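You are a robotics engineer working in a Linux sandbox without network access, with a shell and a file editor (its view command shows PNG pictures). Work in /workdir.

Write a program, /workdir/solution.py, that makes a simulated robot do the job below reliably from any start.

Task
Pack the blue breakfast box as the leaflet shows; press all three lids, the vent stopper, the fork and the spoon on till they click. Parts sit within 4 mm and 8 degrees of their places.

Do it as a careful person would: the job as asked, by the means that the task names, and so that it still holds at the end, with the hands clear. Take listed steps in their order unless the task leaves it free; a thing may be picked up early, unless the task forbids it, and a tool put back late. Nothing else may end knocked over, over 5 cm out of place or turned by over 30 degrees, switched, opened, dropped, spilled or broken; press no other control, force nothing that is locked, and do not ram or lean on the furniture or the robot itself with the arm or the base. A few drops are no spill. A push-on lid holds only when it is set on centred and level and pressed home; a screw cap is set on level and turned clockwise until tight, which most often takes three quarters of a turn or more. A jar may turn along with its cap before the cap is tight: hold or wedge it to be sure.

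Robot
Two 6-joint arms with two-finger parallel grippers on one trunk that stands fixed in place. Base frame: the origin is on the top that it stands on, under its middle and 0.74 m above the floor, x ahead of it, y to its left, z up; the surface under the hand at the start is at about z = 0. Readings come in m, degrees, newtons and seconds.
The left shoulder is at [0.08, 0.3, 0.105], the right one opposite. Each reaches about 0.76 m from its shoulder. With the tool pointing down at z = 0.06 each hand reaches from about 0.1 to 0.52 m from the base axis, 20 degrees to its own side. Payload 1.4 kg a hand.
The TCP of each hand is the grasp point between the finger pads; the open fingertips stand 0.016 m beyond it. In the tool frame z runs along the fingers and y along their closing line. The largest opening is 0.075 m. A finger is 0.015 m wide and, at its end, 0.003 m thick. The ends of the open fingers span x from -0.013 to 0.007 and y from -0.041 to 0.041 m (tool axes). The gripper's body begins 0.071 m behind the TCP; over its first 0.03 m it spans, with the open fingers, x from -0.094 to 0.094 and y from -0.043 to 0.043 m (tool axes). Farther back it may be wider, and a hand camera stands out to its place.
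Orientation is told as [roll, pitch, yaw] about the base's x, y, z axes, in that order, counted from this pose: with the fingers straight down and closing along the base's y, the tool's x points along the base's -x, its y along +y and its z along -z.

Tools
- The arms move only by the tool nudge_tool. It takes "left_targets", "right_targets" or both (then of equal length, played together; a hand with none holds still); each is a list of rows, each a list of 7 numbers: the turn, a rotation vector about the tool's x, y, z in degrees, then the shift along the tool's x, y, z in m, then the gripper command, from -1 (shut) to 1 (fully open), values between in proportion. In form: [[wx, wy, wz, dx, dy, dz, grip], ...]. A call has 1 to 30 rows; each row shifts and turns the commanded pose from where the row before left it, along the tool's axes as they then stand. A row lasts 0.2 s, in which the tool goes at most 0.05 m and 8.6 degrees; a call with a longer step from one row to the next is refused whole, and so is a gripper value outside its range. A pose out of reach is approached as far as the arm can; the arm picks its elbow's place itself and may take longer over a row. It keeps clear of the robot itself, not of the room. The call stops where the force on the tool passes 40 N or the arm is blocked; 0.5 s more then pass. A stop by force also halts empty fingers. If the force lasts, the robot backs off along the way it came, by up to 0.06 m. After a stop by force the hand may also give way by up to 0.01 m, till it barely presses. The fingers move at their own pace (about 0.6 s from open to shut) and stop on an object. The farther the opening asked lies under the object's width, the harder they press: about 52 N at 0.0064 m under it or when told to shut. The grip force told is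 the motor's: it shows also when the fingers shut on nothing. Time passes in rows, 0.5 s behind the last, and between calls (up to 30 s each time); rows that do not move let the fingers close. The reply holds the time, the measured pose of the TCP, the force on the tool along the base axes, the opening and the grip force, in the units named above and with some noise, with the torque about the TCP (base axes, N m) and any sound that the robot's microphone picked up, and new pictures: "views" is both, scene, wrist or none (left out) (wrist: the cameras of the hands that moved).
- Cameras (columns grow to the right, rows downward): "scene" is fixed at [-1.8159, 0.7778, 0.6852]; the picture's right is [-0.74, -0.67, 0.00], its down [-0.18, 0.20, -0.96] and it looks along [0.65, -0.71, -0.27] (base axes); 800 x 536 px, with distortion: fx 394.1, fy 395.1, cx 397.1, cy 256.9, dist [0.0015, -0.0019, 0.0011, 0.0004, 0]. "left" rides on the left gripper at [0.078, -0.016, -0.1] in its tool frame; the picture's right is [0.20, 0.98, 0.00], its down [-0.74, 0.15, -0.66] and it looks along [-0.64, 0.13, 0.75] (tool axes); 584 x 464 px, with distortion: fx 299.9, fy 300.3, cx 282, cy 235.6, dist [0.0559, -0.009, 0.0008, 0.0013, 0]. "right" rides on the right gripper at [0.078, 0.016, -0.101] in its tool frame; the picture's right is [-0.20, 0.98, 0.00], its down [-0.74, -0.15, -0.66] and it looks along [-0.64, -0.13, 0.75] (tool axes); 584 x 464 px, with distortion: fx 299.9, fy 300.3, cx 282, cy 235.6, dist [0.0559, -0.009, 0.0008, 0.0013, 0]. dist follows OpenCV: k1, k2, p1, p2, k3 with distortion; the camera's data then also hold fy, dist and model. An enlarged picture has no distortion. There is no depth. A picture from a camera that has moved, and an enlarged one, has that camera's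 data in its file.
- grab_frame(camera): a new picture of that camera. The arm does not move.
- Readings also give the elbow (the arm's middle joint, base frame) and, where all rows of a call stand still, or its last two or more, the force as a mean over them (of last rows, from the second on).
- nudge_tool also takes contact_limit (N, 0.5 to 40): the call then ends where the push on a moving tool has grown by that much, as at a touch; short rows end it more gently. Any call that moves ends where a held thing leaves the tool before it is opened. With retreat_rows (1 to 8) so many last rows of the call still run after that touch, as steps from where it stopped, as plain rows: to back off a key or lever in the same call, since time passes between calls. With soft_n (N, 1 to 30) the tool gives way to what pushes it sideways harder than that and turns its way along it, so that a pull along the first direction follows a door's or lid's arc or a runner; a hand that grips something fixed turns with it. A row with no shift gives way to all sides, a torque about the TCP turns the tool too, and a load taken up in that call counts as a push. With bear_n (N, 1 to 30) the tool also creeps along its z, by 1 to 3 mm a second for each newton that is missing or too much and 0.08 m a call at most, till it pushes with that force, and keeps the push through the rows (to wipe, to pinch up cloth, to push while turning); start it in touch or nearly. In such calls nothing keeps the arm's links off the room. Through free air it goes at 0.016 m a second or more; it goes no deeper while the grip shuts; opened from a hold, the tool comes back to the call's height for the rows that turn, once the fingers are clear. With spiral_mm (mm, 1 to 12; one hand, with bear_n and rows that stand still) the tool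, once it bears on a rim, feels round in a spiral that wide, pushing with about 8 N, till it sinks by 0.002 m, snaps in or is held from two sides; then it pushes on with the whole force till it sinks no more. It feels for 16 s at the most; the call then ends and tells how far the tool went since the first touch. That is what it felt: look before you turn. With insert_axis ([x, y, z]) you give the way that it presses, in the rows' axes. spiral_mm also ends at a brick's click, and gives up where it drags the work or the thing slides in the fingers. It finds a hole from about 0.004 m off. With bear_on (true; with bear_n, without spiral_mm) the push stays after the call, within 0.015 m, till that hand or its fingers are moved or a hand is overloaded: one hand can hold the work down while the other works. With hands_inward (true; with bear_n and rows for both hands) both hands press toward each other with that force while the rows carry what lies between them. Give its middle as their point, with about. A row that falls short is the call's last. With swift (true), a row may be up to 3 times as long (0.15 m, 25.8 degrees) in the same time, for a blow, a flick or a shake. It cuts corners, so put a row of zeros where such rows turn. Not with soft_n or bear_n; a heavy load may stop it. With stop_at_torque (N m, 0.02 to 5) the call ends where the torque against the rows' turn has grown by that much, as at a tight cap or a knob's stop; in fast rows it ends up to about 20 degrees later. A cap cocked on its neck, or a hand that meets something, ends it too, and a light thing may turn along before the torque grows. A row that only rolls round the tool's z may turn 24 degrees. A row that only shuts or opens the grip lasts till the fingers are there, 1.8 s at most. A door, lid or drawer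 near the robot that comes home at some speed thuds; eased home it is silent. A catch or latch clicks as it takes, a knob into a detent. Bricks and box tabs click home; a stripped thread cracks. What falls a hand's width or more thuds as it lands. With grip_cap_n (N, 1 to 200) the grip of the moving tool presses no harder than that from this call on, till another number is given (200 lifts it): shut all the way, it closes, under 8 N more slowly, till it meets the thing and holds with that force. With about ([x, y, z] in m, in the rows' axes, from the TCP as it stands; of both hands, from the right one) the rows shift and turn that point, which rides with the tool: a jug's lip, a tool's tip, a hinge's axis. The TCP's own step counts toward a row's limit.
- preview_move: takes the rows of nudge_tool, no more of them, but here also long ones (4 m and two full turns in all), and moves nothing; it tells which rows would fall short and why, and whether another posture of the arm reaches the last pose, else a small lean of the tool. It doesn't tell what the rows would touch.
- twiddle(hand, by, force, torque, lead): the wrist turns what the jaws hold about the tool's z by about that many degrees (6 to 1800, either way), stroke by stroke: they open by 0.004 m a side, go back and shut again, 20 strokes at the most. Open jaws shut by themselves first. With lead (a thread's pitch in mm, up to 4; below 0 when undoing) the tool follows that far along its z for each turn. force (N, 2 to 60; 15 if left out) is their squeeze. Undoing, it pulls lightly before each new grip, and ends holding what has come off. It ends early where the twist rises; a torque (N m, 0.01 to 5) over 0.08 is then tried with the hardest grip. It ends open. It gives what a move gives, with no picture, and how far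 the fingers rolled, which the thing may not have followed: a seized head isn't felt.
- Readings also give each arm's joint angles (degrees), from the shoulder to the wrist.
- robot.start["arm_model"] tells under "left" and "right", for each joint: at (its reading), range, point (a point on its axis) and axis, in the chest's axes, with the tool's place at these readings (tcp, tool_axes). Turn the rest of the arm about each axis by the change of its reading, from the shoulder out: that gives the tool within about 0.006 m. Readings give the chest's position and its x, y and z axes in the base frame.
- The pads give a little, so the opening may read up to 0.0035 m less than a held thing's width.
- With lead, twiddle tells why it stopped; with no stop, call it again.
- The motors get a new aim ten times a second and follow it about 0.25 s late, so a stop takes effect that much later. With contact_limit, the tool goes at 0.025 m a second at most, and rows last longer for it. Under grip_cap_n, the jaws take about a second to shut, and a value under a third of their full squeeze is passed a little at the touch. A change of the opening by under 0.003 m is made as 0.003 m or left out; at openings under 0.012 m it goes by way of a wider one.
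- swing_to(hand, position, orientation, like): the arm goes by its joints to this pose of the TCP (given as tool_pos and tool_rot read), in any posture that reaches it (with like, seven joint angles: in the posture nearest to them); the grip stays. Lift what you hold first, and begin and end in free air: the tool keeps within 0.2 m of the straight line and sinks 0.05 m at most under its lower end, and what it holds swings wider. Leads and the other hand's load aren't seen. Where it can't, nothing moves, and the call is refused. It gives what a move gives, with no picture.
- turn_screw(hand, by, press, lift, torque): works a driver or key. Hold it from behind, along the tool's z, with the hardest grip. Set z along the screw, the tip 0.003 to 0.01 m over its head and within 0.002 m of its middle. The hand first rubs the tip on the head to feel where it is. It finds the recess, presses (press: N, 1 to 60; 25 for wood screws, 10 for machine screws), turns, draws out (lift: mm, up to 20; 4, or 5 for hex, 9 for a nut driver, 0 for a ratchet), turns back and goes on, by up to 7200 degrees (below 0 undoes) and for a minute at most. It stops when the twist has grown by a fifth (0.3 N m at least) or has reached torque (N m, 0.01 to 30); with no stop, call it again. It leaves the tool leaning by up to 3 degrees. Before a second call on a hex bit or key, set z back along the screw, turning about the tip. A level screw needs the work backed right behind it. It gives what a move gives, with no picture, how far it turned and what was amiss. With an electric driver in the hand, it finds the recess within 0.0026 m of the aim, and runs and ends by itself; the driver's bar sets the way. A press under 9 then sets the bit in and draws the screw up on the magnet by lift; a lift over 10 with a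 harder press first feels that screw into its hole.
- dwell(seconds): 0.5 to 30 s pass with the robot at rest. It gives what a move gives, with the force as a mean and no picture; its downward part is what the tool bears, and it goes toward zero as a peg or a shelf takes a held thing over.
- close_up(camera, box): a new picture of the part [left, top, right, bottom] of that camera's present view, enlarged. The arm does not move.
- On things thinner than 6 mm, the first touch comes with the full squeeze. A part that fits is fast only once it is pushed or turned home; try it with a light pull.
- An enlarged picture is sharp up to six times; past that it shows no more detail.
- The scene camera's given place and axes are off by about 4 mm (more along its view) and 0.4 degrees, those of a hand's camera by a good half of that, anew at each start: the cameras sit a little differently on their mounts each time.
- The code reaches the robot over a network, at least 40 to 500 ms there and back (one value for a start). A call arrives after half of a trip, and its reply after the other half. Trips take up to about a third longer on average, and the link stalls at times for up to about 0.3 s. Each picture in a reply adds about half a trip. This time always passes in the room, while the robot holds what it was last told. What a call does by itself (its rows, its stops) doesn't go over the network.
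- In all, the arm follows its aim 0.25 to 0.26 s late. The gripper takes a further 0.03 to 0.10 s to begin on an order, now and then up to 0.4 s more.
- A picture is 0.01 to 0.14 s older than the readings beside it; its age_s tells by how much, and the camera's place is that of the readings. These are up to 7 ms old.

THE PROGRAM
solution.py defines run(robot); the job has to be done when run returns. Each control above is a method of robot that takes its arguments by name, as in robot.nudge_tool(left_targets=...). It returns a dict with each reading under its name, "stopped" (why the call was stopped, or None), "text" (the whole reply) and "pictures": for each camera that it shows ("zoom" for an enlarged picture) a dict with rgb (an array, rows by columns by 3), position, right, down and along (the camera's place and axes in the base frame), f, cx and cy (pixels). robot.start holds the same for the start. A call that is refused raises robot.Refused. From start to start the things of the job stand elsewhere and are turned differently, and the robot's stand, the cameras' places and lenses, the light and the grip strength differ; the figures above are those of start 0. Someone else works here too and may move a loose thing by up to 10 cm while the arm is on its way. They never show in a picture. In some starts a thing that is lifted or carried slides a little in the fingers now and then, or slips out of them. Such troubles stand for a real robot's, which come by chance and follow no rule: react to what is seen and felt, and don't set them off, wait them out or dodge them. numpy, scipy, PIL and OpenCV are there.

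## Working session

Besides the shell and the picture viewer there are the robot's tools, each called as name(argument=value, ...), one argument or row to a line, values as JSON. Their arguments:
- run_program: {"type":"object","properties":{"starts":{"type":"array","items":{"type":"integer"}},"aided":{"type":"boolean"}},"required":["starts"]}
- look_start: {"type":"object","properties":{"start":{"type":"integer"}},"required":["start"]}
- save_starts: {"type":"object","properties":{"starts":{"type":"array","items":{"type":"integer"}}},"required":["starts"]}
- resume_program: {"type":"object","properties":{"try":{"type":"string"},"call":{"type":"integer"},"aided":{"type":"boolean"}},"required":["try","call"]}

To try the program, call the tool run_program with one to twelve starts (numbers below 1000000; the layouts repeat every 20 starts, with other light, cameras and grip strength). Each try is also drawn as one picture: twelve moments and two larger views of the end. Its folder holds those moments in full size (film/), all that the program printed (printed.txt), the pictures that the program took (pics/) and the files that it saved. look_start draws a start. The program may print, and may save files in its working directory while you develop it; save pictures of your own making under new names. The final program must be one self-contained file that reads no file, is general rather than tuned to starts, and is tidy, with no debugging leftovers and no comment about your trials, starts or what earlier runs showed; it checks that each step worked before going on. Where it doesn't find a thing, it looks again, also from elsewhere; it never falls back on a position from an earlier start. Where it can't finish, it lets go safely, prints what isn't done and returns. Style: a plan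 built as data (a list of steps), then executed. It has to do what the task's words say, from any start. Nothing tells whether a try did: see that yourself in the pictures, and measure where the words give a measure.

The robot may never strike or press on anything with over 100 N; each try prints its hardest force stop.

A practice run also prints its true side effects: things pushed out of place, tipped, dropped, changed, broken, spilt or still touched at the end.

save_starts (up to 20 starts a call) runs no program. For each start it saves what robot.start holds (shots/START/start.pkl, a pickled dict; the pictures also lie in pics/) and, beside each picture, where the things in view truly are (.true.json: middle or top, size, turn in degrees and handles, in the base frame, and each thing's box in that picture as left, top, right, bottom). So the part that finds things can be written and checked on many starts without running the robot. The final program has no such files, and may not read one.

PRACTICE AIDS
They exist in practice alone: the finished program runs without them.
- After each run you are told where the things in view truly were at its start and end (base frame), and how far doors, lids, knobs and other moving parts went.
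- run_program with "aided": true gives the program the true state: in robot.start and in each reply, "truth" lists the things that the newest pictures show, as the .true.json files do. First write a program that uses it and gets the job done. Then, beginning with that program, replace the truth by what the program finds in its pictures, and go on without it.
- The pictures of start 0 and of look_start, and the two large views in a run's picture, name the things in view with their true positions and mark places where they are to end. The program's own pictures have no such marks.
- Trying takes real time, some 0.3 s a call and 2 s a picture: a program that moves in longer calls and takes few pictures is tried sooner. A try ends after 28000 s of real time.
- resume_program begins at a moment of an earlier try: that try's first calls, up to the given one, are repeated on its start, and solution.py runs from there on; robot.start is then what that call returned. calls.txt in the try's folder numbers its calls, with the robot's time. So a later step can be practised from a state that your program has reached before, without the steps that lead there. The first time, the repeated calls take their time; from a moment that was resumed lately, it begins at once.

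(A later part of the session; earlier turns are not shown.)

run_program(
  starts=[252,253,254,255,256,257,258,259,260,261,262,263],
)

```text
start 252: the program ran to its end; ended at 1032 s after 514 calls; force stops 0; side effects: none; picture: runs/132_start252/film.png
truly, at the start (base frame, m): blue breakfast box middle [0.346, 0.05, 0.028], turned -88.0 degrees; long divider middle [0.404, 0.228, 0.033], turned -90.0 degrees; green dip pot middle [0.217, 0.309, 0.028], turned -3.0 degrees; red dip pot middle [0.234, 0.395, 0.028], turned -90.0 degrees; toasted sandwich middle [0.349, 0.49, 0.025], turned 141.0 degrees; toasted sandwich middle [0.483, 0.318, 0.026], turned 20.0 degrees; green pot lid middle [0.314, 0.31, 0.015], turned -90.0 degrees; red pot lid middle [0.015, 0.131, 0.005], turned 134.0 degrees; box lid middle [0.391, -0.204, 0.026], turned -90.0 degrees; orange vent stopper middle [0.331, -0.343, 0.019], turned -141.0 degrees; orange fork middle [0.22, -0.189, 0.023], turned -90.0 degrees; orange spoon middle [0.28, -0.188, 0.023], turned -90.0 degrees; grey packing board middle [0.344, 0.335, 0.013], turned -90.0 degrees; black packing board middle [0.331, -0.235, 0.009], turned -90.0 degrees; napkin middle [0.326, -0.52, 0.024], its own corners [[0.333, -0.535, 0.001], [0.389, -0.601, 0.005], [0.402, -0.529, 0.031], [0.207, -0.433, 0.003]], 23% lying open; leaflet middle [0.613, 0.026, 0.133], turned -92.0 degrees
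truly, at the end (base frame, m): blue breakfast box middle [0.345, 0.05, 0.028], turned -88.0 degrees; long divider middle [0.346, 0.028, 0.027], turned -88.0 degrees; toasted sandwich middle [0.317, 0.087, 0.02], turned -88.0 degrees; toasted sandwich middle [0.371, 0.089, 0.02], turned -88.0 degrees; green pot lid middle [0.378, -0.007, 0.037], turned -88.0 degrees; box lid middle [0.345, 0.05, 0.064], turned -88.0 degrees; orange vent stopper middle [0.348, -0.024, 0.063], turned -72.0 degrees; orange fork middle [0.302, 0.049, 0.068], turned -88.0 degrees; orange spoon middle [0.388, 0.052, 0.068], turned -88.0 degrees; napkin middle [0.326, -0.52, 0.024], its own corners [[0.333, -0.535, 0.001], [0.389, -0.601, 0.005], [0.402, -0.529, 0.031], [0.207, -0.433, 0.003]], 23% lying open; grey packing board middle [0.344, 0.335, 0.013], turned -90.0 degrees; black packing board middle [0.331, -0.235, 0.009], turned -90.0 degrees

start 253: the program ran to its end; ended at 910 s after 465 calls; force stops 0; side effects: none; picture: runs/132_start253/film.png
truly, at the start (base frame, m): blue breakfast box middle [0.344, 0.14, 0.028], turned -90.0 degrees; long divider middle [0.404, 0.328, 0.033], turned -90.0 degrees; short divider middle [0.259, 0.33, 0.033], turned 0.0 degrees; green dip pot middle [0.452, 0.211, 0.018], turned -44.0 degrees; red dip pot middle [0.234, 0.495, 0.028], turned -90.0 degrees; toasted sandwich middle [0.456, 0.479, 0.026], turned 20.0 degrees; toasted sandwich middle [0.202, 0.235, 0.016], turned 86.0 degrees; green pot lid middle [0.314, 0.41, 0.015], turned -90.0 degrees; red pot lid middle [0.483, 0.4, 0.015], turned 87.0 degrees; box lid middle [0.439, -0.186, 0.026], turned -89.0 degrees; orange fork middle [0.234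, -0.109, 0.023], turned -90.0 degrees; orange spoon middle [0.294, -0.108, 0.023], turned -90.0 degrees; napkin middle [0.326, -0.42, 0.024], its own corners [[0.333, -0.435, 0.001], [0.389, -0.501, 0.005], [0.402, -0.429, 0.031], [0.207, -0.333, 0.003]], 23% lying open; grey packing board middle [0.344, 0.435, 0.013], turned -90.0 degrees; black packing board middle [0.344, -0.155, 0.009], turned -90.0 degrees; leaflet middle [0.596, 0.14, 0.133], turned -90.0 degrees
truly, at the end (base frame, m): blue breakfast box middle [0.343, 0.139, 0.028], turned -90.0 degrees; long divider middle [0.343, 0.117, 0.027], turned -90.0 degrees; green dip pot middle [0.373, 0.082, 0.022], turned 76.0 degrees; toasted sandwich middle [0.315, 0.175, 0.02], turned -90.0 degrees; green pot lid middle [0.373, 0.082, 0.037], turned 151.0 degrees; red pot lid middle [0.311, 0.08, 0.037], turned 28.0 degrees; box lid middle [0.343, 0.139, 0.064], turned -90.0 degrees; orange vent stopper middle [0.343, 0.065, 0.063], turned -137.0 degrees; orange fork middle [0.3, 0.14, 0.068], turned -90.0 degrees; orange spoon middle [0.386, 0.14, 0.068], turned -90.0 degrees; napkin middle [0.326, -0.42, 0.024], its own corners [[0.333, -0.435, 0.001], [0.389, -0.501, 0.005], [0.402, -0.429, 0.031], [0.207, -0.333, 0.003]], 23% lying open; grey packing board middle [0.344, 0.435, 0.013], turned -90.0 degrees; beech toast board middle [0.316, 0.42, -0.137], turned -90.0 degrees

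start 254: the program ran to its end; ended at 1030 s after 591 calls; force stops 0; side effects: none; picture: runs/132_start254/film.png
truly, at the start (base frame, m): blue breakfast box middle [0.245, -0.002, 0.028], turned -102.0 degrees; long divider middle [0.354, 0.178, 0.033], turned -90.0 degrees; short divider middle [0.209, 0.18, 0.033], turned 0.0 degrees; green dip pot middle [0.16, 0.422, 0.028], turned 93.0 degrees; red dip pot middle [0.184, 0.345, 0.028], turned -90.0 degrees; toasted sandwich middle [0.45, 0.311, 0.024], turned 117.0 degrees; toasted sandwich middle [0.376, 0.444, 0.024], turned -37.0 degrees; green pot lid middle [0.264, 0.26, 0.015], turned -90.0 degrees; red pot lid middle [0.078, 0.155, 0.005], turned 89.0 degrees; box lid middle [0.403, -0.346, 0.026], turned 12.0 degrees; orange vent stopper middle [0.131, -0.173, 0.019], turned 64.0 degrees; orange fork middle [0.171, -0.258, 0.023], turned -88.0 degrees; orange spoon middle [0.231, -0.256, 0.023], turned -88.0 degrees; grey packing board middle [0.294, 0.285, 0.013], turned -90.0 degrees; black packing board middle [0.282, -0.301, 0.009], turned -88.0 degrees; napkin middle [0.276, -0.57, 0.024], its own corners [[0.283, -0.585, 0.001], [0.339, -0.651, 0.005], [0.352, -0.579, 0.031], [0.157, -0.483, 0.003]], 23% lying open
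truly, at the end (base frame, m): blue breakfast box middle [0.243, -0.003, 0.028], turned -103.0 degrees; long divider middle [0.237, -0.024, 0.027], turned -103.0 degrees; toasted sandwich middle [0.278, 0.029, 0.02], turned 78.0 degrees; toasted sandwich middle [0.226, 0.04, 0.02], turned -103.0 degrees; box lid middle [0.243, -0.003, 0.064], turned -103.0 degrees; orange vent stopper middle [0.226, -0.075, 0.063], turned 137.0 degrees; orange fork middle [0.201, 0.007, 0.068], turned -103.0 degrees; orange spoon middle [0.285, -0.012, 0.068], turned -102.0 degrees; napkin middle [0.276, -0.57, 0.024], its own corners [[0.283, -0.585, 0.001], [0.339, -0.651, 0.005], [0.352, -0.579, 0.031], [0.157, -0.483, 0.003]], 23% lying open; black packing board middle [0.282, -0.301, 0.009], turned -88.0 degrees; grey packing board middle [0.294, 0.285, 0.013], turned -90.0 degrees

start 255: the program ran to its end; ended at 1011 s after 602 calls; force stops 0; side effects: none; picture: runs/132_start255/film.png
truly, at the start (base frame, m): blue breakfast box middle [0.327, 0.06, 0.028], turned -98.0 degrees; long divider middle [0.404, 0.228, 0.033], turned -90.0 degrees; short divider middle [0.259, 0.23, 0.033], turned 0.0 degrees; green dip pot middle [0.453, 0.504, 0.023], turned 83.0 degrees; red dip pot middle [0.234, 0.395, 0.028], turned -90.0 degrees; toasted sandwich middle [0.474, 0.351, 0.026], turned -153.0 degrees; toasted sandwich middle [0.166, 0.138, 0.016], turned -100.0 degrees; green pot lid middle [0.314, 0.31, 0.015], turned -90.0 degrees; box lid middle [0.404, -0.225, 0.026], turned -90.0 degrees; orange fork middle [0.234, -0.209, 0.023], turned -90.0 degrees; orange spoon middle [0.294, -0.208, 0.023], turned -90.0 degrees; grey packing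 board middle [0.344, 0.335, 0.013], turned -90.0 degrees; black packing board middle [0.344, -0.255, 0.009], turned -90.0 degrees; napkin middle [0.326, -0.52, 0.024], its own corners [[0.333, -0.535, 0.001], [0.389, -0.601, 0.005], [0.402, -0.529, 0.031], [0.207, -0.433, 0.003]], 23% lying open; leaflet middle [0.609, 0.019, 0.133], turned -91.0 degrees; black parts board middle [0.384, 0.35, -0.271], turned -90.0 degrees
truly, at the end (base frame, m): blue breakfast box middle [0.326, 0.06, 0.028], turned -99.0 degrees; long divider middle [0.322, 0.039, 0.027], turned -99.0 degrees; green dip pot middle [0.347, -0.002, 0.022], turned -6.0 degrees; toasted sandwich middle [0.304, 0.1, 0.02], turned 81.0 degrees; green pot lid middle [0.347, -0.002, 0.037], turned -82.0 degrees; box lid middle [0.326, 0.06, 0.064], turned -99.0 degrees; orange vent stopper middle [0.315, -0.013, 0.063], turned -154.0 degrees; orange fork middle [0.284, 0.067, 0.068], turned -99.0 degrees; orange spoon middle [0.369, 0.054, 0.068], turned -99.0 degrees; napkin middle [0.326, -0.52, 0.024], its own corners [[0.333, -0.535, 0.001], [0.389, -0.601, 0.005], [0.402, -0.529, 0.031], [0.207, -0.433, 0.003]], 23% lying open; grey packing board middle [0.344, 0.335, 0.013], turned -90.0 degrees; black packing board middle [0.344, -0.255, 0.009], turned -90.0 degrees

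start 256: the program ran to its end; ended at 1134 s after 510 calls; force stops 0; side effects: none; picture: runs/132_start256/film.png
truly, at the start (base frame, m): blue breakfast box middle [0.317, -0.078, 0.028], turned -104.0 degrees; long divider middle [0.404, 0.128, 0.033], turned -90.0 degrees; short divider middle [0.259, 0.13, 0.033], turned 0.0 degrees; green dip pot middle [0.175, 0.103, 0.023], turned -60.0 degrees; red dip pot middle [0.234, 0.295, 0.028], turned -90.0 degrees; toasted sandwich middle [0.394, 0.323, 0.026], turned 179.0 degrees; toasted sandwich middle [0.419, 0.218, 0.026], turned 0.0 degrees; green pot lid middle [0.314, 0.21, 0.015], turned -90.0 degrees; red pot lid middle [0.285, 0.391, 0.013], turned 1.0 degrees; box lid middle [0.404, -0.325, 0.026], turned -90.0 degrees; orange vent stopper middle [0.165, -0.237, 0.009], turned 89.0 degrees; orange fork middle [0.234, -0.309, 0.023], turned -90.0 degrees; orange spoon middle [0.294, -0.308, 0.023], turned -90.0 degrees; black packing board middle [0.344, -0.355, 0.009], turned -90.0 degrees; grey packing board middle [0.344, 0.235, 0.013], turned -90.0 degrees; leaflet middle [0.608, -0.072, 0.133], turned -87.0 degrees
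truly, at the end (base frame, m): blue breakfast box middle [0.314, -0.083, 0.028], turned -104.0 degrees; long divider middle [0.309, -0.104, 0.027], turned -104.0 degrees; toasted sandwich middle [0.297, -0.04, 0.02], turned 77.0 degrees; toasted sandwich middle [0.35, -0.053, 0.02], turned -104.0 degrees; box lid middle [0.314, -0.083, 0.064], turned -104.0 degrees; orange vent stopper middle [0.297, -0.155, 0.063], turned -161.0 degrees; orange fork middle [0.273, -0.072, 0.068], turned -104.0 degrees; orange spoon middle [0.356, -0.092, 0.068], turned -104.0 degrees; napkin middle [0.326, -0.62, 0.024], its own corners [[0.333, -0.635, 0.001], [0.389, -0.701, 0.005], [0.402, -0.629, 0.031], [0.207, -0.533, 0.003]], 23% lying open; black packing board middle [0.344, -0.355, 0.009], turned -90.0 degrees; grey packing board middle [0.344, 0.235, 0.013], turned -90.0 degrees

start 257: the program ran to its end; ended at 1105 s after 533 calls; force stops 0; side effects: none; picture: runs/132_start257/film.png
truly, at the start (base frame, m): blue breakfast box middle [0.295, -0.049, 0.028], turned -93.0 degrees; long divider middle [0.354, 0.128, 0.033], turned -90.0 degrees; short divider middle [0.209, 0.13, 0.033], turned 0.0 degrees; green dip pot middle [0.125, 0.207, 0.023], turned -12.0 degrees; toasted sandwich middle [0.297, 0.404, 0.023], turned 118.0 degrees; toasted sandwich middle [0.09, 0.127, 0.016], turned -3.0 degrees; green pot lid middle [0.264, 0.21, 0.015], turned -90.0 degrees; red pot lid middle [0.186, 0.369, 0.015], turned 75.0 degrees; box lid middle [0.343, -0.299, 0.026], turned -92.0 degrees; orange fork middle [0.173, -0.277, 0.023], turned -92.0 degrees; orange spoon middle [0.233, -0.279, 0.023], turned -92.0 degrees; black packing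 board middle [0.282, -0.327, 0.009], turned -92.0 degrees; grey packing board middle [0.294, 0.235, 0.013], turned -90.0 degrees; leaflet middle [0.551, -0.073, 0.133], turned -89.0 degrees; napkin middle [0.276, -0.62, 0.024], its own corners [[0.283, -0.635, 0.001], [0.339, -0.701, 0.005], [0.352, -0.629, 0.031], [0.157, -0.533, 0.003]], 23% lying open
truly, at the end (base frame, m): blue breakfast box middle [0.297, -0.053, 0.028], turned -92.0 degrees; long divider middle [0.296, -0.074, 0.027], turned -92.0 degrees; toasted sandwich middle [0.271, -0.014, 0.02], turned 88.0 degrees; box lid middle [0.297, -0.053, 0.064], turned -92.0 degrees; orange vent stopper middle [0.294, -0.127, 0.063], turned -129.0 degrees; orange fork middle [0.254, -0.05, 0.068], turned -92.0 degrees; orange spoon middle [0.34, -0.054, 0.068], turned -92.0 degrees; napkin middle [0.276, -0.62, 0.024], its own corners [[0.283, -0.635, 0.001], [0.339, -0.701, 0.005], [0.352, -0.629, 0.031], [0.157, -0.533, 0.003]], 23% lying open; black packing board middle [0.282, -0.327, 0.009], turned -92.0 degrees; grey packing board middle [0.294, 0.235, 0.013], turned -90.0 degrees

start 258: the program ran to its end; ended at 1081 s after 550 calls; force stops 0; side effects: none; picture: runs/132_start258/film.png
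truly, at the start (base frame, m): blue breakfast box middle [0.337, -0.066, 0.028], turned -114.0 degrees; long divider middle [0.404, 0.128, 0.033], turned -90.0 degrees; short divider middle [0.259, 0.13, 0.033], turned 0.0 degrees; green dip pot middle [0.136, 0.159, 0.018], turned 177.0 degrees; red dip pot middle [0.234, 0.295, 0.028], turned -90.0 degrees; toasted sandwich middle [0.468, 0.38, 0.026], turned 16.0 degrees; toasted sandwich middle [0.419, 0.218, 0.026], turned 0.0 degrees; green pot lid middle [0.314, 0.21, 0.015], turned -90.0 degrees; red pot lid middle [0.255, 0.363, 0.015], turned -40.0 degrees; box lid middle [0.404, -0.325, 0.026], turned -90.0 degrees; orange fork middle [0.234, -0.309, 0.023], turned -90.0 degrees; orange spoon middle [0.294, -0.308, 0.023], turned -90.0 degrees; black packing board middle [0.344, -0.355, 0.009], turned -90.0 degrees; grey packing board middle [0.344, 0.235, 0.013], turned -90.0 degrees; leaflet middle [0.603, -0.075, 0.133], turned -92.0 degrees; napkin middle [0.326, -0.62, 0.024], its own corners [[0.333, -0.635, 0.001], [0.389, -0.701, 0.005], [0.402, -0.629, 0.031], [0.207, -0.533, 0.003]], 23% lying open
truly, at the end (base frame, m): blue breakfast box middle [0.337, -0.068, 0.028], turned -114.0 degrees; long divider middle [0.328, -0.087, 0.027], turned -114.0 degrees; toasted sandwich middle [0.326, -0.023, 0.02], turned -114.0 degrees; toasted sandwich middle [0.376, -0.044, 0.02], turned -114.0 degrees; box lid middle [0.337, -0.068, 0.064], turned -114.0 degrees; orange vent stopper middle [0.307, -0.135, 0.063], turned -101.0 degrees; orange fork middle [0.298, -0.05, 0.068], turned -114.0 degrees; orange spoon middle [0.376, -0.085, 0.068], turned -114.0 degrees; napkin middle [0.326, -0.62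, 0.024], its own corners [[0.333, -0.635, 0.001], [0.389, -0.701, 0.005], [0.402, -0.629, 0.031], [0.207, -0.533, 0.003]], 23% lying open; black packing board middle [0.344, -0.355, 0.009], turned -90.0 degrees; grey packing board middle [0.344, 0.235, 0.013], turned -90.0 degrees

start 259: the program ran to its end; ended at 1123 s after 572 calls; force stops 0; side effects: none; picture: runs/132_start259/film.png
truly, at the start (base frame, m): blue breakfast box middle [0.296, -0.055, 0.028], turned -79.0 degrees; long divider middle [0.404, 0.128, 0.033], turned -90.0 degrees; short divider middle [0.259, 0.13, 0.033], turned 0.0 degrees; green dip pot middle [0.406, 0.242, 0.028], turned -62.0 degrees; red dip pot middle [0.234, 0.295, 0.028], turned -90.0 degrees; toasted sandwich middle [0.434, 0.345, 0.026], turned 129.0 degrees; toasted sandwich middle [0.268, 0.378, 0.026], turned 150.0 degrees; green pot lid middle [0.314, 0.21, 0.015], turned -90.0 degrees; red pot lid middle [0.503, 0.238, 0.013], turned -25.0 degrees; box lid middle [0.394, -0.314, 0.026], turned -92.0 degrees; orange vent stopper middle [0.154, -0.143, 0.009], turned 83.0 degrees; orange fork middle [0.225, -0.29, 0.023], turned -92.0 degrees; orange spoon middle [0.285, -0.292, 0.023], turned -92.0 degrees; grey packing board middle [0.344, 0.235, 0.013], turned -90.0 degrees; black packing board middle [0.333, -0.341, 0.009], turned -92.0 degrees; leaflet middle [0.596, -0.06, 0.133], turned -90.0 degrees
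truly, at the end (base frame, m): blue breakfast box middle [0.295, -0.055, 0.028], turned -79.0 degrees; long divider middle [0.299, -0.077, 0.027], turned -79.0 degrees; green dip pot middle [0.335, -0.107, 0.022], turned 10.0 degrees; toasted sandwich middle [0.262, -0.024, 0.02], turned 101.0 degrees; toasted sandwich middle [0.316, -0.014, 0.02], turned 100.0 degrees; red pot lid middle [0.274, -0.116, 0.037], turned -29.0 degrees; box lid middle [0.295, -0.055, 0.064], turned -79.0 degrees; orange vent stopper middle [0.309, -0.128, 0.063], turned -42.0 degrees; orange fork middle [0.253, -0.063, 0.068], turned -79.0 degrees; orange spoon middle [0.337, -0.047, 0.068], turned -79.0 degrees; napkin middle [0.326, -0.62, 0.024], its own corners [[0.333, -0.635, 0.001], [0.389, -0.701, 0.005], [0.402, -0.629, 0.031], [0.207, -0.533, 0.003]], 23% lying open; black packing board middle [0.333, -0.341, 0.009], turned -92.0 degrees; grey packing board middle [0.344, 0.235, 0.013], turned -90.0 degrees

start 260: the program ran to its end; ended at 986 s after 512 calls; force stops 0; side effects: none; picture: runs/132_start260/film.png
truly, at the start (base frame, m): blue breakfast box middle [0.306, -0.043, 0.028], turned -97.0 degrees; long divider middle [0.404, 0.128, 0.033], turned -90.0 degrees; short divider middle [0.259, 0.13, 0.033], turned 0.0 degrees; green dip pot middle [0.135, 0.151, 0.018], turned -166.0 degrees; red dip pot middle [0.234, 0.295, 0.028], turned -90.0 degrees; toasted sandwich middle [0.501, 0.359, 0.024], turned -55.0 degrees; toasted sandwich middle [0.173, 0.007, 0.016], turned -111.0 degrees; green pot lid middle [0.314, 0.21, 0.015], turned -90.0 degrees; red pot lid middle [0.291, 0.379, 0.015], turned -117.0 degrees; box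 lid middle [0.461, -0.399, 0.026], turned -171.0 degrees; orange vent stopper middle [0.163, -0.28, 0.009], turned -146.0 degrees; orange fork middle [0.234, -0.309, 0.023], turned -90.0 degrees; orange spoon middle [0.294, -0.308, 0.023], turned -90.0 degrees; black packing board middle [0.344, -0.355, 0.009], turned -90.0 degrees; grey packing board middle [0.344, 0.235, 0.013], turned -90.0 degrees; leaflet middle [0.609, -0.066, 0.133], turned -91.0 degrees
truly, at the end (base frame, m): blue breakfast box middle [0.306, -0.044, 0.028], turned -97.0 degrees; long divider middle [0.303, -0.065, 0.027], turned -97.0 degrees; toasted sandwich middle [0.283, -0.002, 0.02], turned -97.0 degrees; red pot lid middle [0.269, -0.098, 0.037], turned 117.0 degrees; box lid middle [0.306, -0.044, 0.064], turned -97.0 degrees; orange vent stopper middle [0.296, -0.117, 0.063], turned -152.0 degrees; orange fork middle [0.263, -0.038, 0.068], turned -97.0 degrees; orange spoon middle [0.348, -0.049, 0.068], turned -97.0 degrees; napkin middle [0.326, -0.62, 0.024], its own corners [[0.333, -0.635, 0.001], [0.389, -0.701, 0.005], [0.402, -0.629, 0.031], [0.207, -0.533, 0.003]], 23% lying open; black packing board middle [0.344, -0.355, 0.009], turned -90.0 degrees; grey packing board middle [0.344, 0.235, 0.013], turned -90.0 degrees

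start 261: the program ran to its end; ended at 1245 s after 609 calls; force stops 0; side effects: none; picture: runs/132_start261/film.png
truly, at the start (base frame, m): blue breakfast box middle [0.326, 0.015, 0.028], turned -97.0 degrees; long divider middle [0.404, 0.228, 0.033], turned -90.0 degrees; green dip pot middle [0.24, 0.146, 0.021], turned -1.0 degrees; red dip pot middle [0.234, 0.395, 0.028], turned -90.0 degrees; toasted sandwich middle [0.159, 0.455, 0.016], turned -91.0 degrees; toasted sandwich middle [0.519, 0.322, 0.021], turned -109.0 degrees; green pot lid middle [0.314, 0.31, 0.015], turned -90.0 degrees; red pot lid middle [0.144, 0.194, 0.005], turned 165.0 degrees; box lid middle [0.404, -0.225, 0.026], turned -90.0 degrees; orange fork middle [0.234, -0.209, 0.023], turned -90.0 degrees; orange spoon middle [0.294, -0.208, 0.023], turned -90.0 degrees; grey packing board middle [0.344, 0.335, 0.013], turned -90.0 degrees; black packing board middle [0.344, -0.255, 0.009], turned -90.0 degrees; napkin middle [0.326, -0.52, 0.024], its own corners [[0.333, -0.535, 0.001], [0.389, -0.601, 0.005], [0.402, -0.529, 0.031], [0.207, -0.433, 0.003]], 23% lying open; leaflet middle [0.596, 0.04, 0.133], turned -90.0 degrees
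truly, at the end (base frame, m): blue breakfast box middle [0.325, 0.014, 0.028], turned -97.0 degrees; long divider middle [0.323, -0.008, 0.027], turned -97.0 degrees; toasted sandwich middle [0.302, 0.053, 0.02], turned 83.0 degrees; green pot lid middle [0.348, -0.047, 0.037], turned -21.0 degrees; box lid middle [0.325, 0.014, 0.064], turned -97.0 degrees; orange fork middle [0.234, -0.209, 0.023], turned -90.0 degrees; orange spoon middle [0.294, -0.208, 0.023], turned -90.0 degrees; napkin middle [0.326, -0.52, 0.024], its own corners [[0.333, -0.535, 0.001], [0.389, -0.601, 0.005], [0.402, -0.529, 0.031], [0.207, -0.433, 0.003]], 23% lying open; grey packing board middle [0.344, 0.335, 0.013], turned -90.0 degrees; black packing board middle [0.344, -0.255, 0.009], turned -90.0 degrees
Stopped, as the fork is not to be seen. Not done: fork, spoon

start 262: the program ran to its end; ended at 956 s after 513 calls; force stops 0; side effects: none; picture: runs/132_start262/film.png
truly, at the start (base frame, m): blue breakfast box middle [0.327, -0.044, 0.028], turned -98.0 degrees; long divider middle [0.404, 0.128, 0.033], turned -90.0 degrees; short divider middle [0.259, 0.13, 0.033], turned 0.0 degrees; green dip pot middle [0.151, 0.164, 0.018], turned 115.0 degrees; red dip pot middle [0.234, 0.295, 0.028], turned -90.0 degrees; toasted sandwich middle [0.34, 0.293, 0.026], turned 19.0 degrees; toasted sandwich middle [0.181, 0.005, 0.016], turned -160.0 degrees; red pot lid middle [0.332, 0.384, 0.015], turned -77.0 degrees; box lid middle [0.381, -0.314, 0.026], turned -94.0 degrees; orange fork middle [0.212, -0.285, 0.023], turned -94.0 degrees; orange spoon middle [0.272, -0.289, 0.023], turned -94.0 degrees; grey packing board middle [0.344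, 0.235, 0.013], turned -90.0 degrees; black packing board middle [0.319, -0.339, 0.009], turned -94.0 degrees; leaflet middle [0.6, -0.051, 0.133], turned -90.0 degrees; napkin middle [0.326, -0.62, 0.024], its own corners [[0.333, -0.635, 0.001], [0.389, -0.701, 0.005], [0.402, -0.629, 0.031], [0.207, -0.533, 0.003]], 23% lying open
truly, at the end (base frame, m): blue breakfast box middle [0.327, -0.048, 0.028], turned -98.0 degrees; long divider middle [0.324, -0.07, 0.027], turned -98.0 degrees; toasted sandwich middle [0.305, -0.006, 0.02], turned -98.0 degrees; red pot lid middle [0.287, -0.1, 0.037], turned 153.0 degrees; box lid middle [0.327, -0.048, 0.064], turned -98.0 degrees; orange vent stopper middle [0.317, -0.121, 0.063], turned -99.0 degrees; orange fork middle [0.285, -0.041, 0.068], turned -98.0 degrees; orange spoon middle [0.37, -0.053, 0.068], turned -98.0 degrees; napkin middle [0.326, -0.62, 0.024], its own corners [[0.333, -0.635, 0.001], [0.389, -0.701, 0.005], [0.402, -0.629, 0.031], [0.207, -0.533, 0.003]], 23% lying open; black packing board middle [0.319, -0.339, 0.009], turned -94.0 degrees; grey packing board middle [0.344, 0.235, 0.013], turned -90.0 degrees

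start 263: the program ran to its end; ended at 317 s after 134 calls; force stops 0; side effects: none; picture: runs/132_start263/film.png
truly, at the start (base frame, m): blue breakfast box middle [0.281, -0.025, 0.028], turned -107.0 degrees; long divider middle [0.354, 0.178, 0.033], turned -90.0 degrees; short divider middle [0.209, 0.18, 0.033], turned 0.0 degrees; green dip pot middle [0.382, 0.473, 0.021], turned 175.0 degrees; red dip pot middle [0.184, 0.345, 0.028], turned -90.0 degrees; toasted sandwich middle [0.405, 0.367, 0.026], turned -7.0 degrees; toasted sandwich middle [0.373, 0.291, 0.026], turned -170.0 degrees; green pot lid middle [0.264, 0.26, 0.015], turned -90.0 degrees; red pot lid middle [0.131, 0.182, 0.012], turned 78.0 degrees; box lid middle [0.342, -0.275, 0.026], turned -88.0 degrees; orange fork middle [0.172, -0.264, 0.023], turned -88.0 degrees; orange spoon middle [0.232, -0.262, 0.023], turned -88.0 degrees; grey packing board middle [0.294, 0.285, 0.013], turned -90.0 degrees; black packing board middle [0.283, -0.307, 0.009], turned -88.0 degrees; leaflet middle [0.566, -0.034, 0.133], turned -91.0 degrees; napkin middle [0.276, -0.57, 0.024], its own corners [[0.283, -0.585, 0.001], [0.339, -0.651, 0.005], [0.352, -0.579, 0.031], [0.157, -0.483, 0.003]], 23% lying open
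truly, at the end (base frame, m): blue breakfast box middle [0.281, -0.025, 0.028], turned -107.0 degrees; long divider middle [0.354, 0.178, 0.033], turned -90.0 degrees; short divider middle [0.209, 0.18, 0.033], turned 0.0 degrees; green dip pot middle [0.382, 0.473, 0.021], turned 175.0 degrees; red dip pot middle [0.184, 0.345, 0.028], turned -90.0 degrees; toasted sandwich middle [0.405, 0.367, 0.026], turned -7.0 degrees; toasted sandwich middle [0.373, 0.291, 0.026], turned -170.0 degrees; green pot lid middle [0.264, 0.26, 0.015], turned -90.0 degrees; red pot lid middle [0.131, 0.182, 0.012], turned 78.0 degrees; box lid middle [0.342, -0.275, 0.026], turned -88.0 degrees; orange fork middle [0.172, -0.264, 0.023], turned -88.0 degrees; orange spoon middle [0.232, -0.262, 0.023], turned -88.0 degrees; napkin middle [0.276, -0.57, 0.024], its own corners [[0.283, -0.585, 0.001], [0.339, -0.651, 0.005], [0.352, -0.579, 0.031], [0.157, -0.483, 0.003]], 23% lying open; black packing board middle [0.283, -0.307, 0.009], turned -88.0 degrees; grey packing board middle [0.294, 0.285, 0.013], turned -90.0 degrees
Stopped, as the spoon is not to be seen. Not done: long divider, short divider, red pot, green pot, red pot lid, green pot lid, first sandwich, second sandwich, box lid, stopper, fork, spoon
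```

```bash
cd /workdir; ./sm runs/132_* | cut -c1-300; ./lg 132_start263 0 140 200 | grep -v "^ \." | head -70
```

```text
== 132_start252 
#357 the hand is empty;#361 found [390.9 -201.8 10 ] 0.00283;
   
== 132_start253 
#204 the green pot lid is not where it was;#208 found [246.3 433.6 10 ] 0.000959;
   
== 132_start254 
#206 red pot lid (left, 5.5, relay, 10, 10);#239 the red pot lid is not where it was;#244 found [389.2 17.2 -0 ] 0.00283;#357 second sandwich (left, 6, relay, 26, 30);#417 box lid (right, 8.3, relay, 10, 10);
   
== 132_start255 
#172 red pot lid (left, 6.5, relay, 11, 30);#383 stopper (left, 9, relay, 16, 30);#508 fork (right, 3.7, relay, 10, 10);
   
== 132_start256 
#217 green pot lid (left, 3.6, relay, 0, 0);
   
== 132_start257 
#150 green pot (left, 6.7, relay, 18, 20);#293 the first sandwich is not where it was;#297 found [322.6 446.4 0 ] 0.000987;
   
== 132_start258 
#219 green pot lid (left, 3.7, relay, 0, 0);#321 the hand is empty;#325 found [422.6 216.9 10 ] 0.00248;#418 stopper (right, 8.4, relay, 16, 30);
   
== 132_start259 
#144 green pot (left, 4.4, relay, 0, 0);#157 the hand is empty;#161 found [403.8 239.4 10 ] 0.000829;#168 green pot (left, 4.4, relay, 0, 0);#270 green pot lid (left, 4, relay, 0, 0);
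   
== 132_start260 
#254 first sandwich (left, 5.5, relay, 17, 20);
   
== 132_start261 Stopped, as the fork is not to be seen. Not done: fork, spoon
#48 the long divider is not where it was;#52 found [368.2 228.8 10 ] 0.00447;#164 green pot (left, 13.7, relay, 15, 0);#185 green pot (left, 10.7, relay, 45, 45);#284 found [305.3 307.3 10 ] 0.0011;#510 found [224.5 -182 18 ] 0.00107;
   
== 132_start262 
#213 green pot lid (left, 3.9, relay, 0, 0);
   
== 132_start263 Stopped, as the spoon is not to be seen. Not done: long divider, short divider, red pot, green pot, red pot lid, green pot lid, first sandwich, second sandwich, box lid, stopper, fork, spoon

   
#34/16 search leaflet [574.8 -35.9 1.3] 1.66 m0.76 s4276
#34/16 search box [289.5 -23.4 -0.7] 0.0267 m0.96 s2625
#34/16 search one board [288.8 -306 -0.8] 0.217 m0.99 s3956
#34/16 search other board [306 285.6 -0.3] 0.0981 m0.81 s4357
#34/16 search box lid [347.8 -274.6 10.1] 0.01 m0.98 s2306
#34/16 search fork [177.4 -261.9 17.9] 0.00126 m0.37 s384
#34/16 search long divider [364.7 180.2 10.4] 0.00283 m0.88 s822
#34/16 search short divider [219.5 181.6 10.1] 0.000971 m0.78 s565
#34/16 search first sandwich [417.4 366.2 10 ] 0.00319 m0.65 s873
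#34/16 search second sandwich [384.8 290.2 10.2] 0.0051 m0.54 s405
#34/16 search green pot [396.2 473.4 0.1] 0.00249 m0.46 s441
#34/16 search green pot lid [275.5 260.7 10.4] 0.00148 m0.95 s903
#34/16 search stopper [138.6 -117 -0.1] 0.000984 m0.51 s458
#34/16 search red pot [196.7 347.3 12.1] 3.1 m0.88 s212
#34/16 search red pot lid [141.8 185.4 4.4] 15.4 m0.97 s367
#34/16 STEP long divider
#34/16 find spoon
#51/23 allows right [150.2 -111 228.3] None
#71/31 allows left [150.3 111.4 228.2] None
#84/36 allows right [132.5 -103.5 195.3] None
#87/37 allows right [204.6 -106.9 167.4] None
```

```bash
cd /workdir; cat src/g_world.py src/d_tint.py
```

```text
# ------------------------------------------------------------- finding things

CELL = 3 * MM
CORNER, CELLS = np.array([-0.09, -0.75]), (270, 500)
FLOORS = np.array([0, 10]) * MM
CLUTTER = 50 * MM


@dataclass(eq=False)
class Thing:
    """A thing on the table. It is lost if it has to be looked for, and doubtful if it needs a closer look."""
    name: str
    kind: Kind
    colour: str
    pose: np.ndarray = None
    parent: 'Thing' = None
    seat: np.ndarray = None
    lost: bool = False
    doubtful: bool = True
    taken: bool = False

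    @property
    def root(self):
        return self.parent.root if self.parent else self

    @property
    def base(self):
        """The large thing that this is, or that it sits in."""
        return self if self.kind.shape.radius > 0.1 else self.parent.base

    @property
    def middle(self):
        return apply(self.pose, self.kind.shape.middle)[0]

    @property
    def stands(self):
        """The fixtures that it rests in, until it is first taken."""
        return [(shape, self.pose @ T) for shape, T in self.kind.stands if not self.taken]

    def join(self, parent, seat):
        """Makes it a part of the parent; its seat is kept in the frame of the large thing that this sits in."""
        self.parent, self.seat = parent, seat if parent is parent.base else parent.seat @ seat


def plan_map(views, colour, z, screens=()):
    """How well the views agree that the colour is at height z, for each cell of the table."""
    total, weights = np.zeros((2, *CELLS[::-1]), np.float32)
    rows, columns = np.ogrid[:CELLS[1], :CELLS[0]]
    for view in views:
        to_rays = inverse(view.camera)[:3] @ [[CELL, 0, CORNER[0]], [0, CELL, CORNER[1]], [0, 0, z], [0, 0, 1]]
        to_pixels = np.array([[view.f, 0, view.centre[0]], [0, view.f, view.centre[1]], [0, 0, 1]]) @ to_rays
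        free = np.ones(view.size[::-1], np.float32)
        for shape, T in view.hand() + list(screens):
            for solid in shape.solids:
                cv2.fillConvexPoly(free, cv2.convexHull(view.pixels(apply(T, solid)).astype(np.int32)), 0)
        like, free = (cv2.warpPerspective(image, to_pixels, CELLS, flags=cv2.INTER_LINEAR | cv2.WARP_INVERSE_MAP)
                      for image in (cv2.blur(view.mask(colour), (3, 3)), cv2.erode(free, np.ones((7, 7)))))
        depth = to_rays[2, 0] * columns + to_rays[2, 1] * rows + to_rays[2, 2]
        away = np.hypot(columns * CELL + CORNER[0] - view.eye[0], rows * CELL + CORNER[1] - view.eye[1])
        weight = free * (depth > 0.02) / (1 + (away / 0.3) ** 4)
        total += like * weight
        weights += weight
    return total / (weights + 0.05)


def footprint(shape, T, corner=CORNER, size=CELLS):
    """The cells that a shape covers."""
    image = np.zeros(size[::-1], np.float32)
    for solid in [shape.corners] if shape is BOX else shape.solids:
        outline = np.round((apply(T, solid)[:, :2] - corner) / CELL * 16).astype(np.int32)
        cv2.fillConvexPoly(image, cv2.convexHull(outline), 1, shift=4)
    return image


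def cells(points):
    """The rows and columns of the cells under the points."""
    index = ((points[..., :2] - CORNER) / CELL).astype(int).clip(0, np.array(CELLS) - 1)
    return index[..., 1], index[..., 0]


def headroom(relief, points):
    """For each set of points, its least height over the relief."""
    return (points[..., 2] - relief[cells(points)]).min(-1)


def seeds(votes, shape, period, count):
    """The poses at which the shape's footprint fits the votes best."""
    size = int(shape.radius / CELL) + 7
    yaws = np.linspace(-period / 2, period / 2, int(period * shape.radius / (8 * MM)) + 1, endpoint=False)
    best, best_yaw = np.zeros((2, *votes.shape), np.float32)
    for yaw in yaws:
        inside = footprint(shape, spin(2, yaw), -size * CELL, (2 * size + 1,) * 2)
        around = cv2.dilate(inside, np.ones((9, 9))) - cv2.dilate(inside, np.ones((3, 3)))
        pattern = inside / inside.sum() - 0.7 * around / around.sum()
        score = cv2.filter2D(votes, -1, pattern, borderType=cv2.BORDER_CONSTANT)
        best_yaw[score > best] = yaw
        best = np.maximum(best, score)
    found, top = [], best.max()
    while len(found) < count and best.max() > max(0.12, top / 3):
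        row, column = np.unravel_index(best.argmax(), best.shape)
        found.append(shift(*CORNER + CELL * np.array([column, row])) @ spin(2, best_yaw[row, column]))
        cv2.circle(best, (int(column), int(row)), max(size // 2, 8), 0, -1)
    return found


def nearest(views, point, count=5):
    """The views that show the point from closest by."""
    shown = [v for v in views if v.shows(point[None], [(PALM, v.tool)])[0] and norm(v.eye - point) < 0.55]
    return sorted(shown, key=lambda v: norm(v.eye - point) / v.f)[:count]


def contrast(views, kind, T):
    """How much the pairs of marks differ in lightness; on a thin plate they show from one side only."""
    total, screens = 0, [] if kind.stable else [(kind.shape, T)]
    for view, pairs in product(views, kind.marks):
        points = apply(T, pairs)
        shown = view.shows(points.reshape(-1, 3), view.hand() + screens, -0.5 * MM).reshape(-1, 2).all(1)
        light = np.log(view.sample(view.rgb, points).sum(2, dtype=float) + 30)
        total += abs(shown @ (light[:, 0] - light[:, 1])) * view.f / norm(view.eye - points[0, 0])
    return total


def merit(guess, demand=0.7):
    """A match counts for less where little of the shape was seen."""
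    return guess.match * guess.seen / (guess.seen + demand * guess.shape.radius)


class World:
    """The things on the table and where they are thought to be."""

    def __init__(self, things):
        self.things = {name: Thing(name, KINDS[kind], colour) for name, kind, colour in things}
        self.fixtures = []
        self.table, self.bare, self.clutter = np.zeros((3, *CELLS[::-1]), np.float32)

    def __getitem__(self, name):
        return self.things[name]

    def shapes(self, *without):
        """Everything but the things given, as (shape, pose)."""
        placed = [t for t in self.things.values() if t.pose is not None]
        fixtures = sum((t.stands for t in placed), self.fixtures)
        return fixtures + [(t.kind.shape, t.pose) for t in placed if t not in without]

    def take(self, thing):
        """Parts a thing from what it rests in."""
        self.fixtures += thing.stands
        thing.taken, thing.parent = True, None

    def family(self, thing):
        """The thing and all that is packed together with it."""
        return [other for other in self.things.values() if other.root is thing.root]

    def move(self, thing, T):
        """Gives a thing a new pose and carries its family along."""
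        for other in self.family(thing):
            if other is not thing:
                other.pose = T @ inverse(thing.pose) @ other.pose
        thing.pose = T

    def over_box(self, point, margin=15 * MM):
        box = self['box'].pose
        return box is not None and (np.abs(apply(inverse(box), point)[0]) < BOX.high + [margin, margin, 0.1]).all()

    def tint(self, thing, T):
        """The colour to look for at the pose T; the box's light takes the yellow out of toast."""
        return 'warm' if thing.colour == 'toast' and self.over_box(T[:3, 3]) else thing.colour

    def screens(self, *without):
        """The shapes that may hide something."""
        return [(shape, T) for shape, T in self.shapes(*without) if shape not in (BOARD, FOOT, HOLDER, RAIL)]

    def boards(self):
        """The cells that the boards cover."""
        return sum((footprint(*item) for item in self.shapes() if item[0] is BOARD), np.zeros_like(self.table)) > 0

    def survey(self, views):
        """Maps the table and looks for all things, the large ones first."""
        wooden = (plan_map(views, 'wood', 0) > 0.7).astype(np.uint8)
        self.bare = cv2.morphologyEx(wooden, cv2.MORPH_OPEN, np.ones((9, 9)))
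        self.table = cv2.fillConvexPoly(np.zeros_like(self.table), cv2.convexHull(cv2.findNonZero(self.bare)), 1)
        self.table = cv2.erode(self.table, np.ones((11, 11)))
        for large, small in ((1, 0.25), (0.25, 0.1), (0.1, 0.04), (0.04, 0)):
            self.search([t for t in self.things.values() if large > t.kind.shape.radius > small], views)
        for thing in self.things.values():
            thing.lost = thing.pose is None and thing.kind.shape not in (BOARD, LEAFLET)
        unknown = self.table * (1 - self.bare) * (sum(footprint(*item) for item in self.shapes()) == 0)
        self.clutter = cv2.dilate(cv2.morphologyEx(unknown, cv2.MORPH_OPEN, np.ones((15, 15))), np.ones((9, 9)))

    def search(self, things, views, refuted=()):
        """Looks all over the views, except at the refuted points, for the things; gives those that were found."""
        lost = [other for thing in things for other in self.family(thing)]
        tried = {key: [g for g in self.candidates(thing, views, lost)
                       if merit(g, 4) > 0.2 and all(norm(g.middle - point) > 15 * MM for point in refuted)]
                 for key, thing in {(t.kind, t.colour): t for t in things}.items()}
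        found = []
        for colour in sorted({t.colour for t in things}):
            rivals = [t for t in things if t.colour == colour]
            choices = [{t: g for t, g in zip(rivals, guesses) if g}
                       for guesses in product(*(tried[t.kind, colour] + [None] for t in rivals))]
            choices = [c for c in choices if not any(a.covers(b.middle) for a, b in permutations(c.values(), 2))]
            for thing, guess in max(choices, key=lambda c: sum(merit(g, 4) ** 2 for g in c.values())).items():
                self.move(thing, self.way_round(thing, guess.pose, views))
                found.append(thing)
        for thing in found:
            guess = self.measure(thing, views, thing.pose, 3 * MM, self.family(thing))
            guess = guess if thing.parent else self.settle(thing, views, guess)
            self.move(thing, guess.pose)
            thing.doubtful = thing.kind.portable and (guess.match < thing.kind.sure or lean_of(thing.pose) > 30 * DEG)
            note('search', thing.name, thing.pose[:3, 3] * 1000, lean_of(thing.pose) / DEG, guess)
        return found

    def way_round(self, thing, T, views):
        """T or T half a turn round, whichever the thing's marks speak for."""
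        ways = [T, T @ spin(2, HALF)] if thing.kind.marks else [T]
        if len(self.family(thing)) > 1:
            return max(ways, key=lambda T: T[:3, 0] @ thing.pose[:3, 0])
        near = nearest(views, apply(T, thing.kind.shape.middle)[0], 8)
        return max(ways, key=lambda T: contrast(near, thing.kind, T))

    def candidates(self, thing, views, lost):
        """Fits a thing at each place where its colour shows and no other thing accounts for that."""
        kind = thing.kind
        floor = thing.pose[2, 3] if thing.parent else kind.floor * MM
        prints = [(shape, T) for shape, T in self.shapes(*lost) if shape is LEAFLET]
        colour = thing.colour if kind.stable else 'ridge'
        votes = plan_map(views, colour, floor + kind.level * MM, prints) * self.table
        if kind.stands and not thing.lost:
            votes *= self.boards()
        for other in self.things.values():
            if other not in lost and other.pose is not None and other.kind.shape is not BOARD:
                if other.colour == thing.colour or other.kind.shape is LEAFLET:
                    votes *= 1 - cv2.dilate(footprint(other.kind.shape, other.pose), np.ones((5, 5)))
        places = seeds(votes, kind.shape, HALF if kind.marks else kind.period, 6 if kind.stable else 10)
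        return [self.measure(thing, views, shift(z=floor) @ T, kind.reach * MM, lost) for T in places]

    def measure(self, thing, views, T, reach, without):
        """Fits a thing to the views, beginning at the pose T."""
        kind = thing.kind
        guess = Guess(kind.shape, self.tint(thing, T), T, doubt(kind.lean, 10, 20, 1 + min(kind.lean * 2, 5)))
        return self.fitted(guess, views, reach, without)

    def fitted(self, guess, views, reach, without):
        """Fits a guess to the nearest views, of which those that were not calibrated may give a little."""
        near = [copy(view) for view in (views if guess.shape.radius > 0.2 else nearest(views, guess.middle))]
        fit(near, [guess], self.screens(*without), reach, [view for view in near if not view.calibrated])
        return guess

    def orient(self, thing, views):
        """Fits a thing to close views in each way that it may lie; gives the best fit."""
        kind, starts = thing.kind, [thing.pose]
        unsure = [t for t in self.things.values() if t is thing or t.doubtful and t.kind.portable]
        if not kind.stable:
            starts += [thing.pose @ shift(y=y * MM) for y in range(-180, 181, 8)]
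        elif not kind.period:
            starts += [shift(*thing.middle) @ spin(2, yaw) @ pose(rest[:3, :3]) @ shift(*-kind.shape.middle)
                       for rest in kind.rests for yaw in np.arange(0, kind.period_at(rest) or 0.1, 45 * DEG)]
        guesses = [self.measure(thing, views, T, kind.reach * MM, unsure) for T in starts]
        guesses = [max(same, key=merit) for rest in range(len(kind.rests))
                   if (same := [g for g in guesses if kind.rest_of(g.pose) == rest])]
        guesses = [self.settle(thing, views, self.measure(thing, views, g.pose, 3 * MM, unsure)) for g in guesses]
        note('orient', thing.name, *[w for g in guesses for w in (lean_of(g.pose) / DEG, g)])
        return max(guesses, key=lambda g: g.seen * (g.match - 0.4) * (1.1 if kind.rest_of(g.pose) == 0 else 1))

    def settle(self, thing, views, guess):
        """The guess laid flat on the nearest floor, if that fits the views about as well."""
        kind, shape = thing.kind, thing.kind.shape
        rest = kind.rests[kind.rest_of(guess.pose)]
        axis = 0 if abs(rest[2, 2]) > 0.9 else 2
        T = spin(2, yaw_of(guess.pose[:, axis:]) - yaw_of(rest[:, axis:])) @ rest
        offset = guess.middle - apply(T, shape.middle)[0]
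        boxed = shape.radius < 0.1 and self.over_box(guess.middle, 0)
        floors = self['box'].pose[2:3, 3] + 4 * MM if boxed else np.r_[FLOORS, [kind.floor * MM] * bool(kind.stands)]
        likely = FLOORS[int(self.boards()[cells(guess.middle)])]
        offset[2] = floors[np.argmin(np.abs(floors - offset[2]) - 5 * MM * (floors == likely))]
        flat = Guess(shape, guess.colour, shift(*offset) @ T, doubt(0.05, 5, 5, 0.3))
        self.fitted(flat, views, 5 * MM, [thing])
        return flat if flat.match > guess.match - 0.04 and shape.radius < 0.2 else guess

    def relief(self, thing):
        """The height of what stands on each cell of the table, but for the thing."""
        known = [footprint(shape, T) * apply(T, shape.corners)[:, 2].max() for shape, T in self.shapes(thing)]
        return np.max(known + [self.clutter * CLUTTER], axis=0)

    def spots(self, thing, rest):
        """Poses in which a thing could be laid on a free, flat piece of the table or a board."""
        shape, size = thing.kind.shape, int(thing.kind.shape.radius / CELL) + 8
        boards = self.boards()
        free = sum(footprint(*item) for item in self.shapes(thing) if item[0] is not BOARD) == 0
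        found = []
        for T in spin(2, np.arange(0, thing.kind.period_at(rest) or 0.1, 30 * DEG)) @ rest:
            room = cv2.dilate(footprint(shape, T, -size * CELL, (2 * size + 1,) * 2), np.ones((9, 9))).astype(np.uint8)
            for floor, flat in zip(FLOORS, (~boards & (self.bare > 0), boards)):
                fits = cv2.erode((flat & free).astype(np.uint8), room)[::8, ::8]
                found += [shift(*CORNER + 8 * CELL * cell, floor) @ T for cell in np.argwhere(fits.T)]
        return np.array(found).reshape(-1, 4, 4)


# ------------------------------------------------------------------- colours

GREYS = ('dark', 'grey', 'pale', 'white')


def is_wood(rgb):
    red, green, blue = np.moveaxis(rgb.astype(np.float32) + 1, -1, 0)
    return (red > 1.2 * blue) & (red < 2.6 * blue) & (green > 0.55 * red) & (green < 0.92 * red) & (red > 50)


def likeness(rgb, wood, colour):
    """How much each pixel looks like the colour, judged against the wood in the same camera."""
    r, g, b = np.moveaxis(np.log((cv2.GaussianBlur(rgb, (0, 0), 0.7) + np.float32(4)) / np.float32(wood + 4)), -1, 0)
    red, yellow, light = r - g, g - b, g
    warm, hue = red + yellow, yellow - red
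    grey = ramp(warm, -0.12, -0.25) * ramp(warm, -1.05, -0.9)
    orange = ramp(red - 0.35 * yellow, 0.08, 0.15) * ramp(red, 0.08, 0.18)
    return {
        'wood': lambda: is_wood(rgb),
        'dark': lambda: ramp(light, -0.2, -0.8),
        'grey': lambda: grey * ramp(hue, 0.45, 0.3),
        'pale': lambda: grey * ramp(light - np.minimum(warm + 0.5, 0) * 2, -0.55, -0.2),
        'white': lambda: grey * ramp(light, -0.1, 0.2),
        'ridge': lambda: grey * ramp(light - cv2.morphologyEx(light, cv2.MORPH_OPEN, np.ones((11, 11))), 0.05, 0.3),
        'warm': lambda: ramp(warm, -0.3, -0.1) * ramp(light, -1.6, -1.2),
        'blue': lambda: ramp(warm, -0.55, -0.8),
        'green': lambda: ramp(hue, 0.3, 0.55) * ramp(red, -0.08, -0.18),
        'red': lambda: ramp(hue, -0.3, -0.55),
        'orange': lambda: orange * ramp(hue, -0.38, -0.22),
        'toast': lambda: ramp(hue, 0.04, 0.09) * ramp(yellow, -0.06, 0) * ramp(red, -0.28, -0.18) * (1 - orange),
    }[colour]()
```

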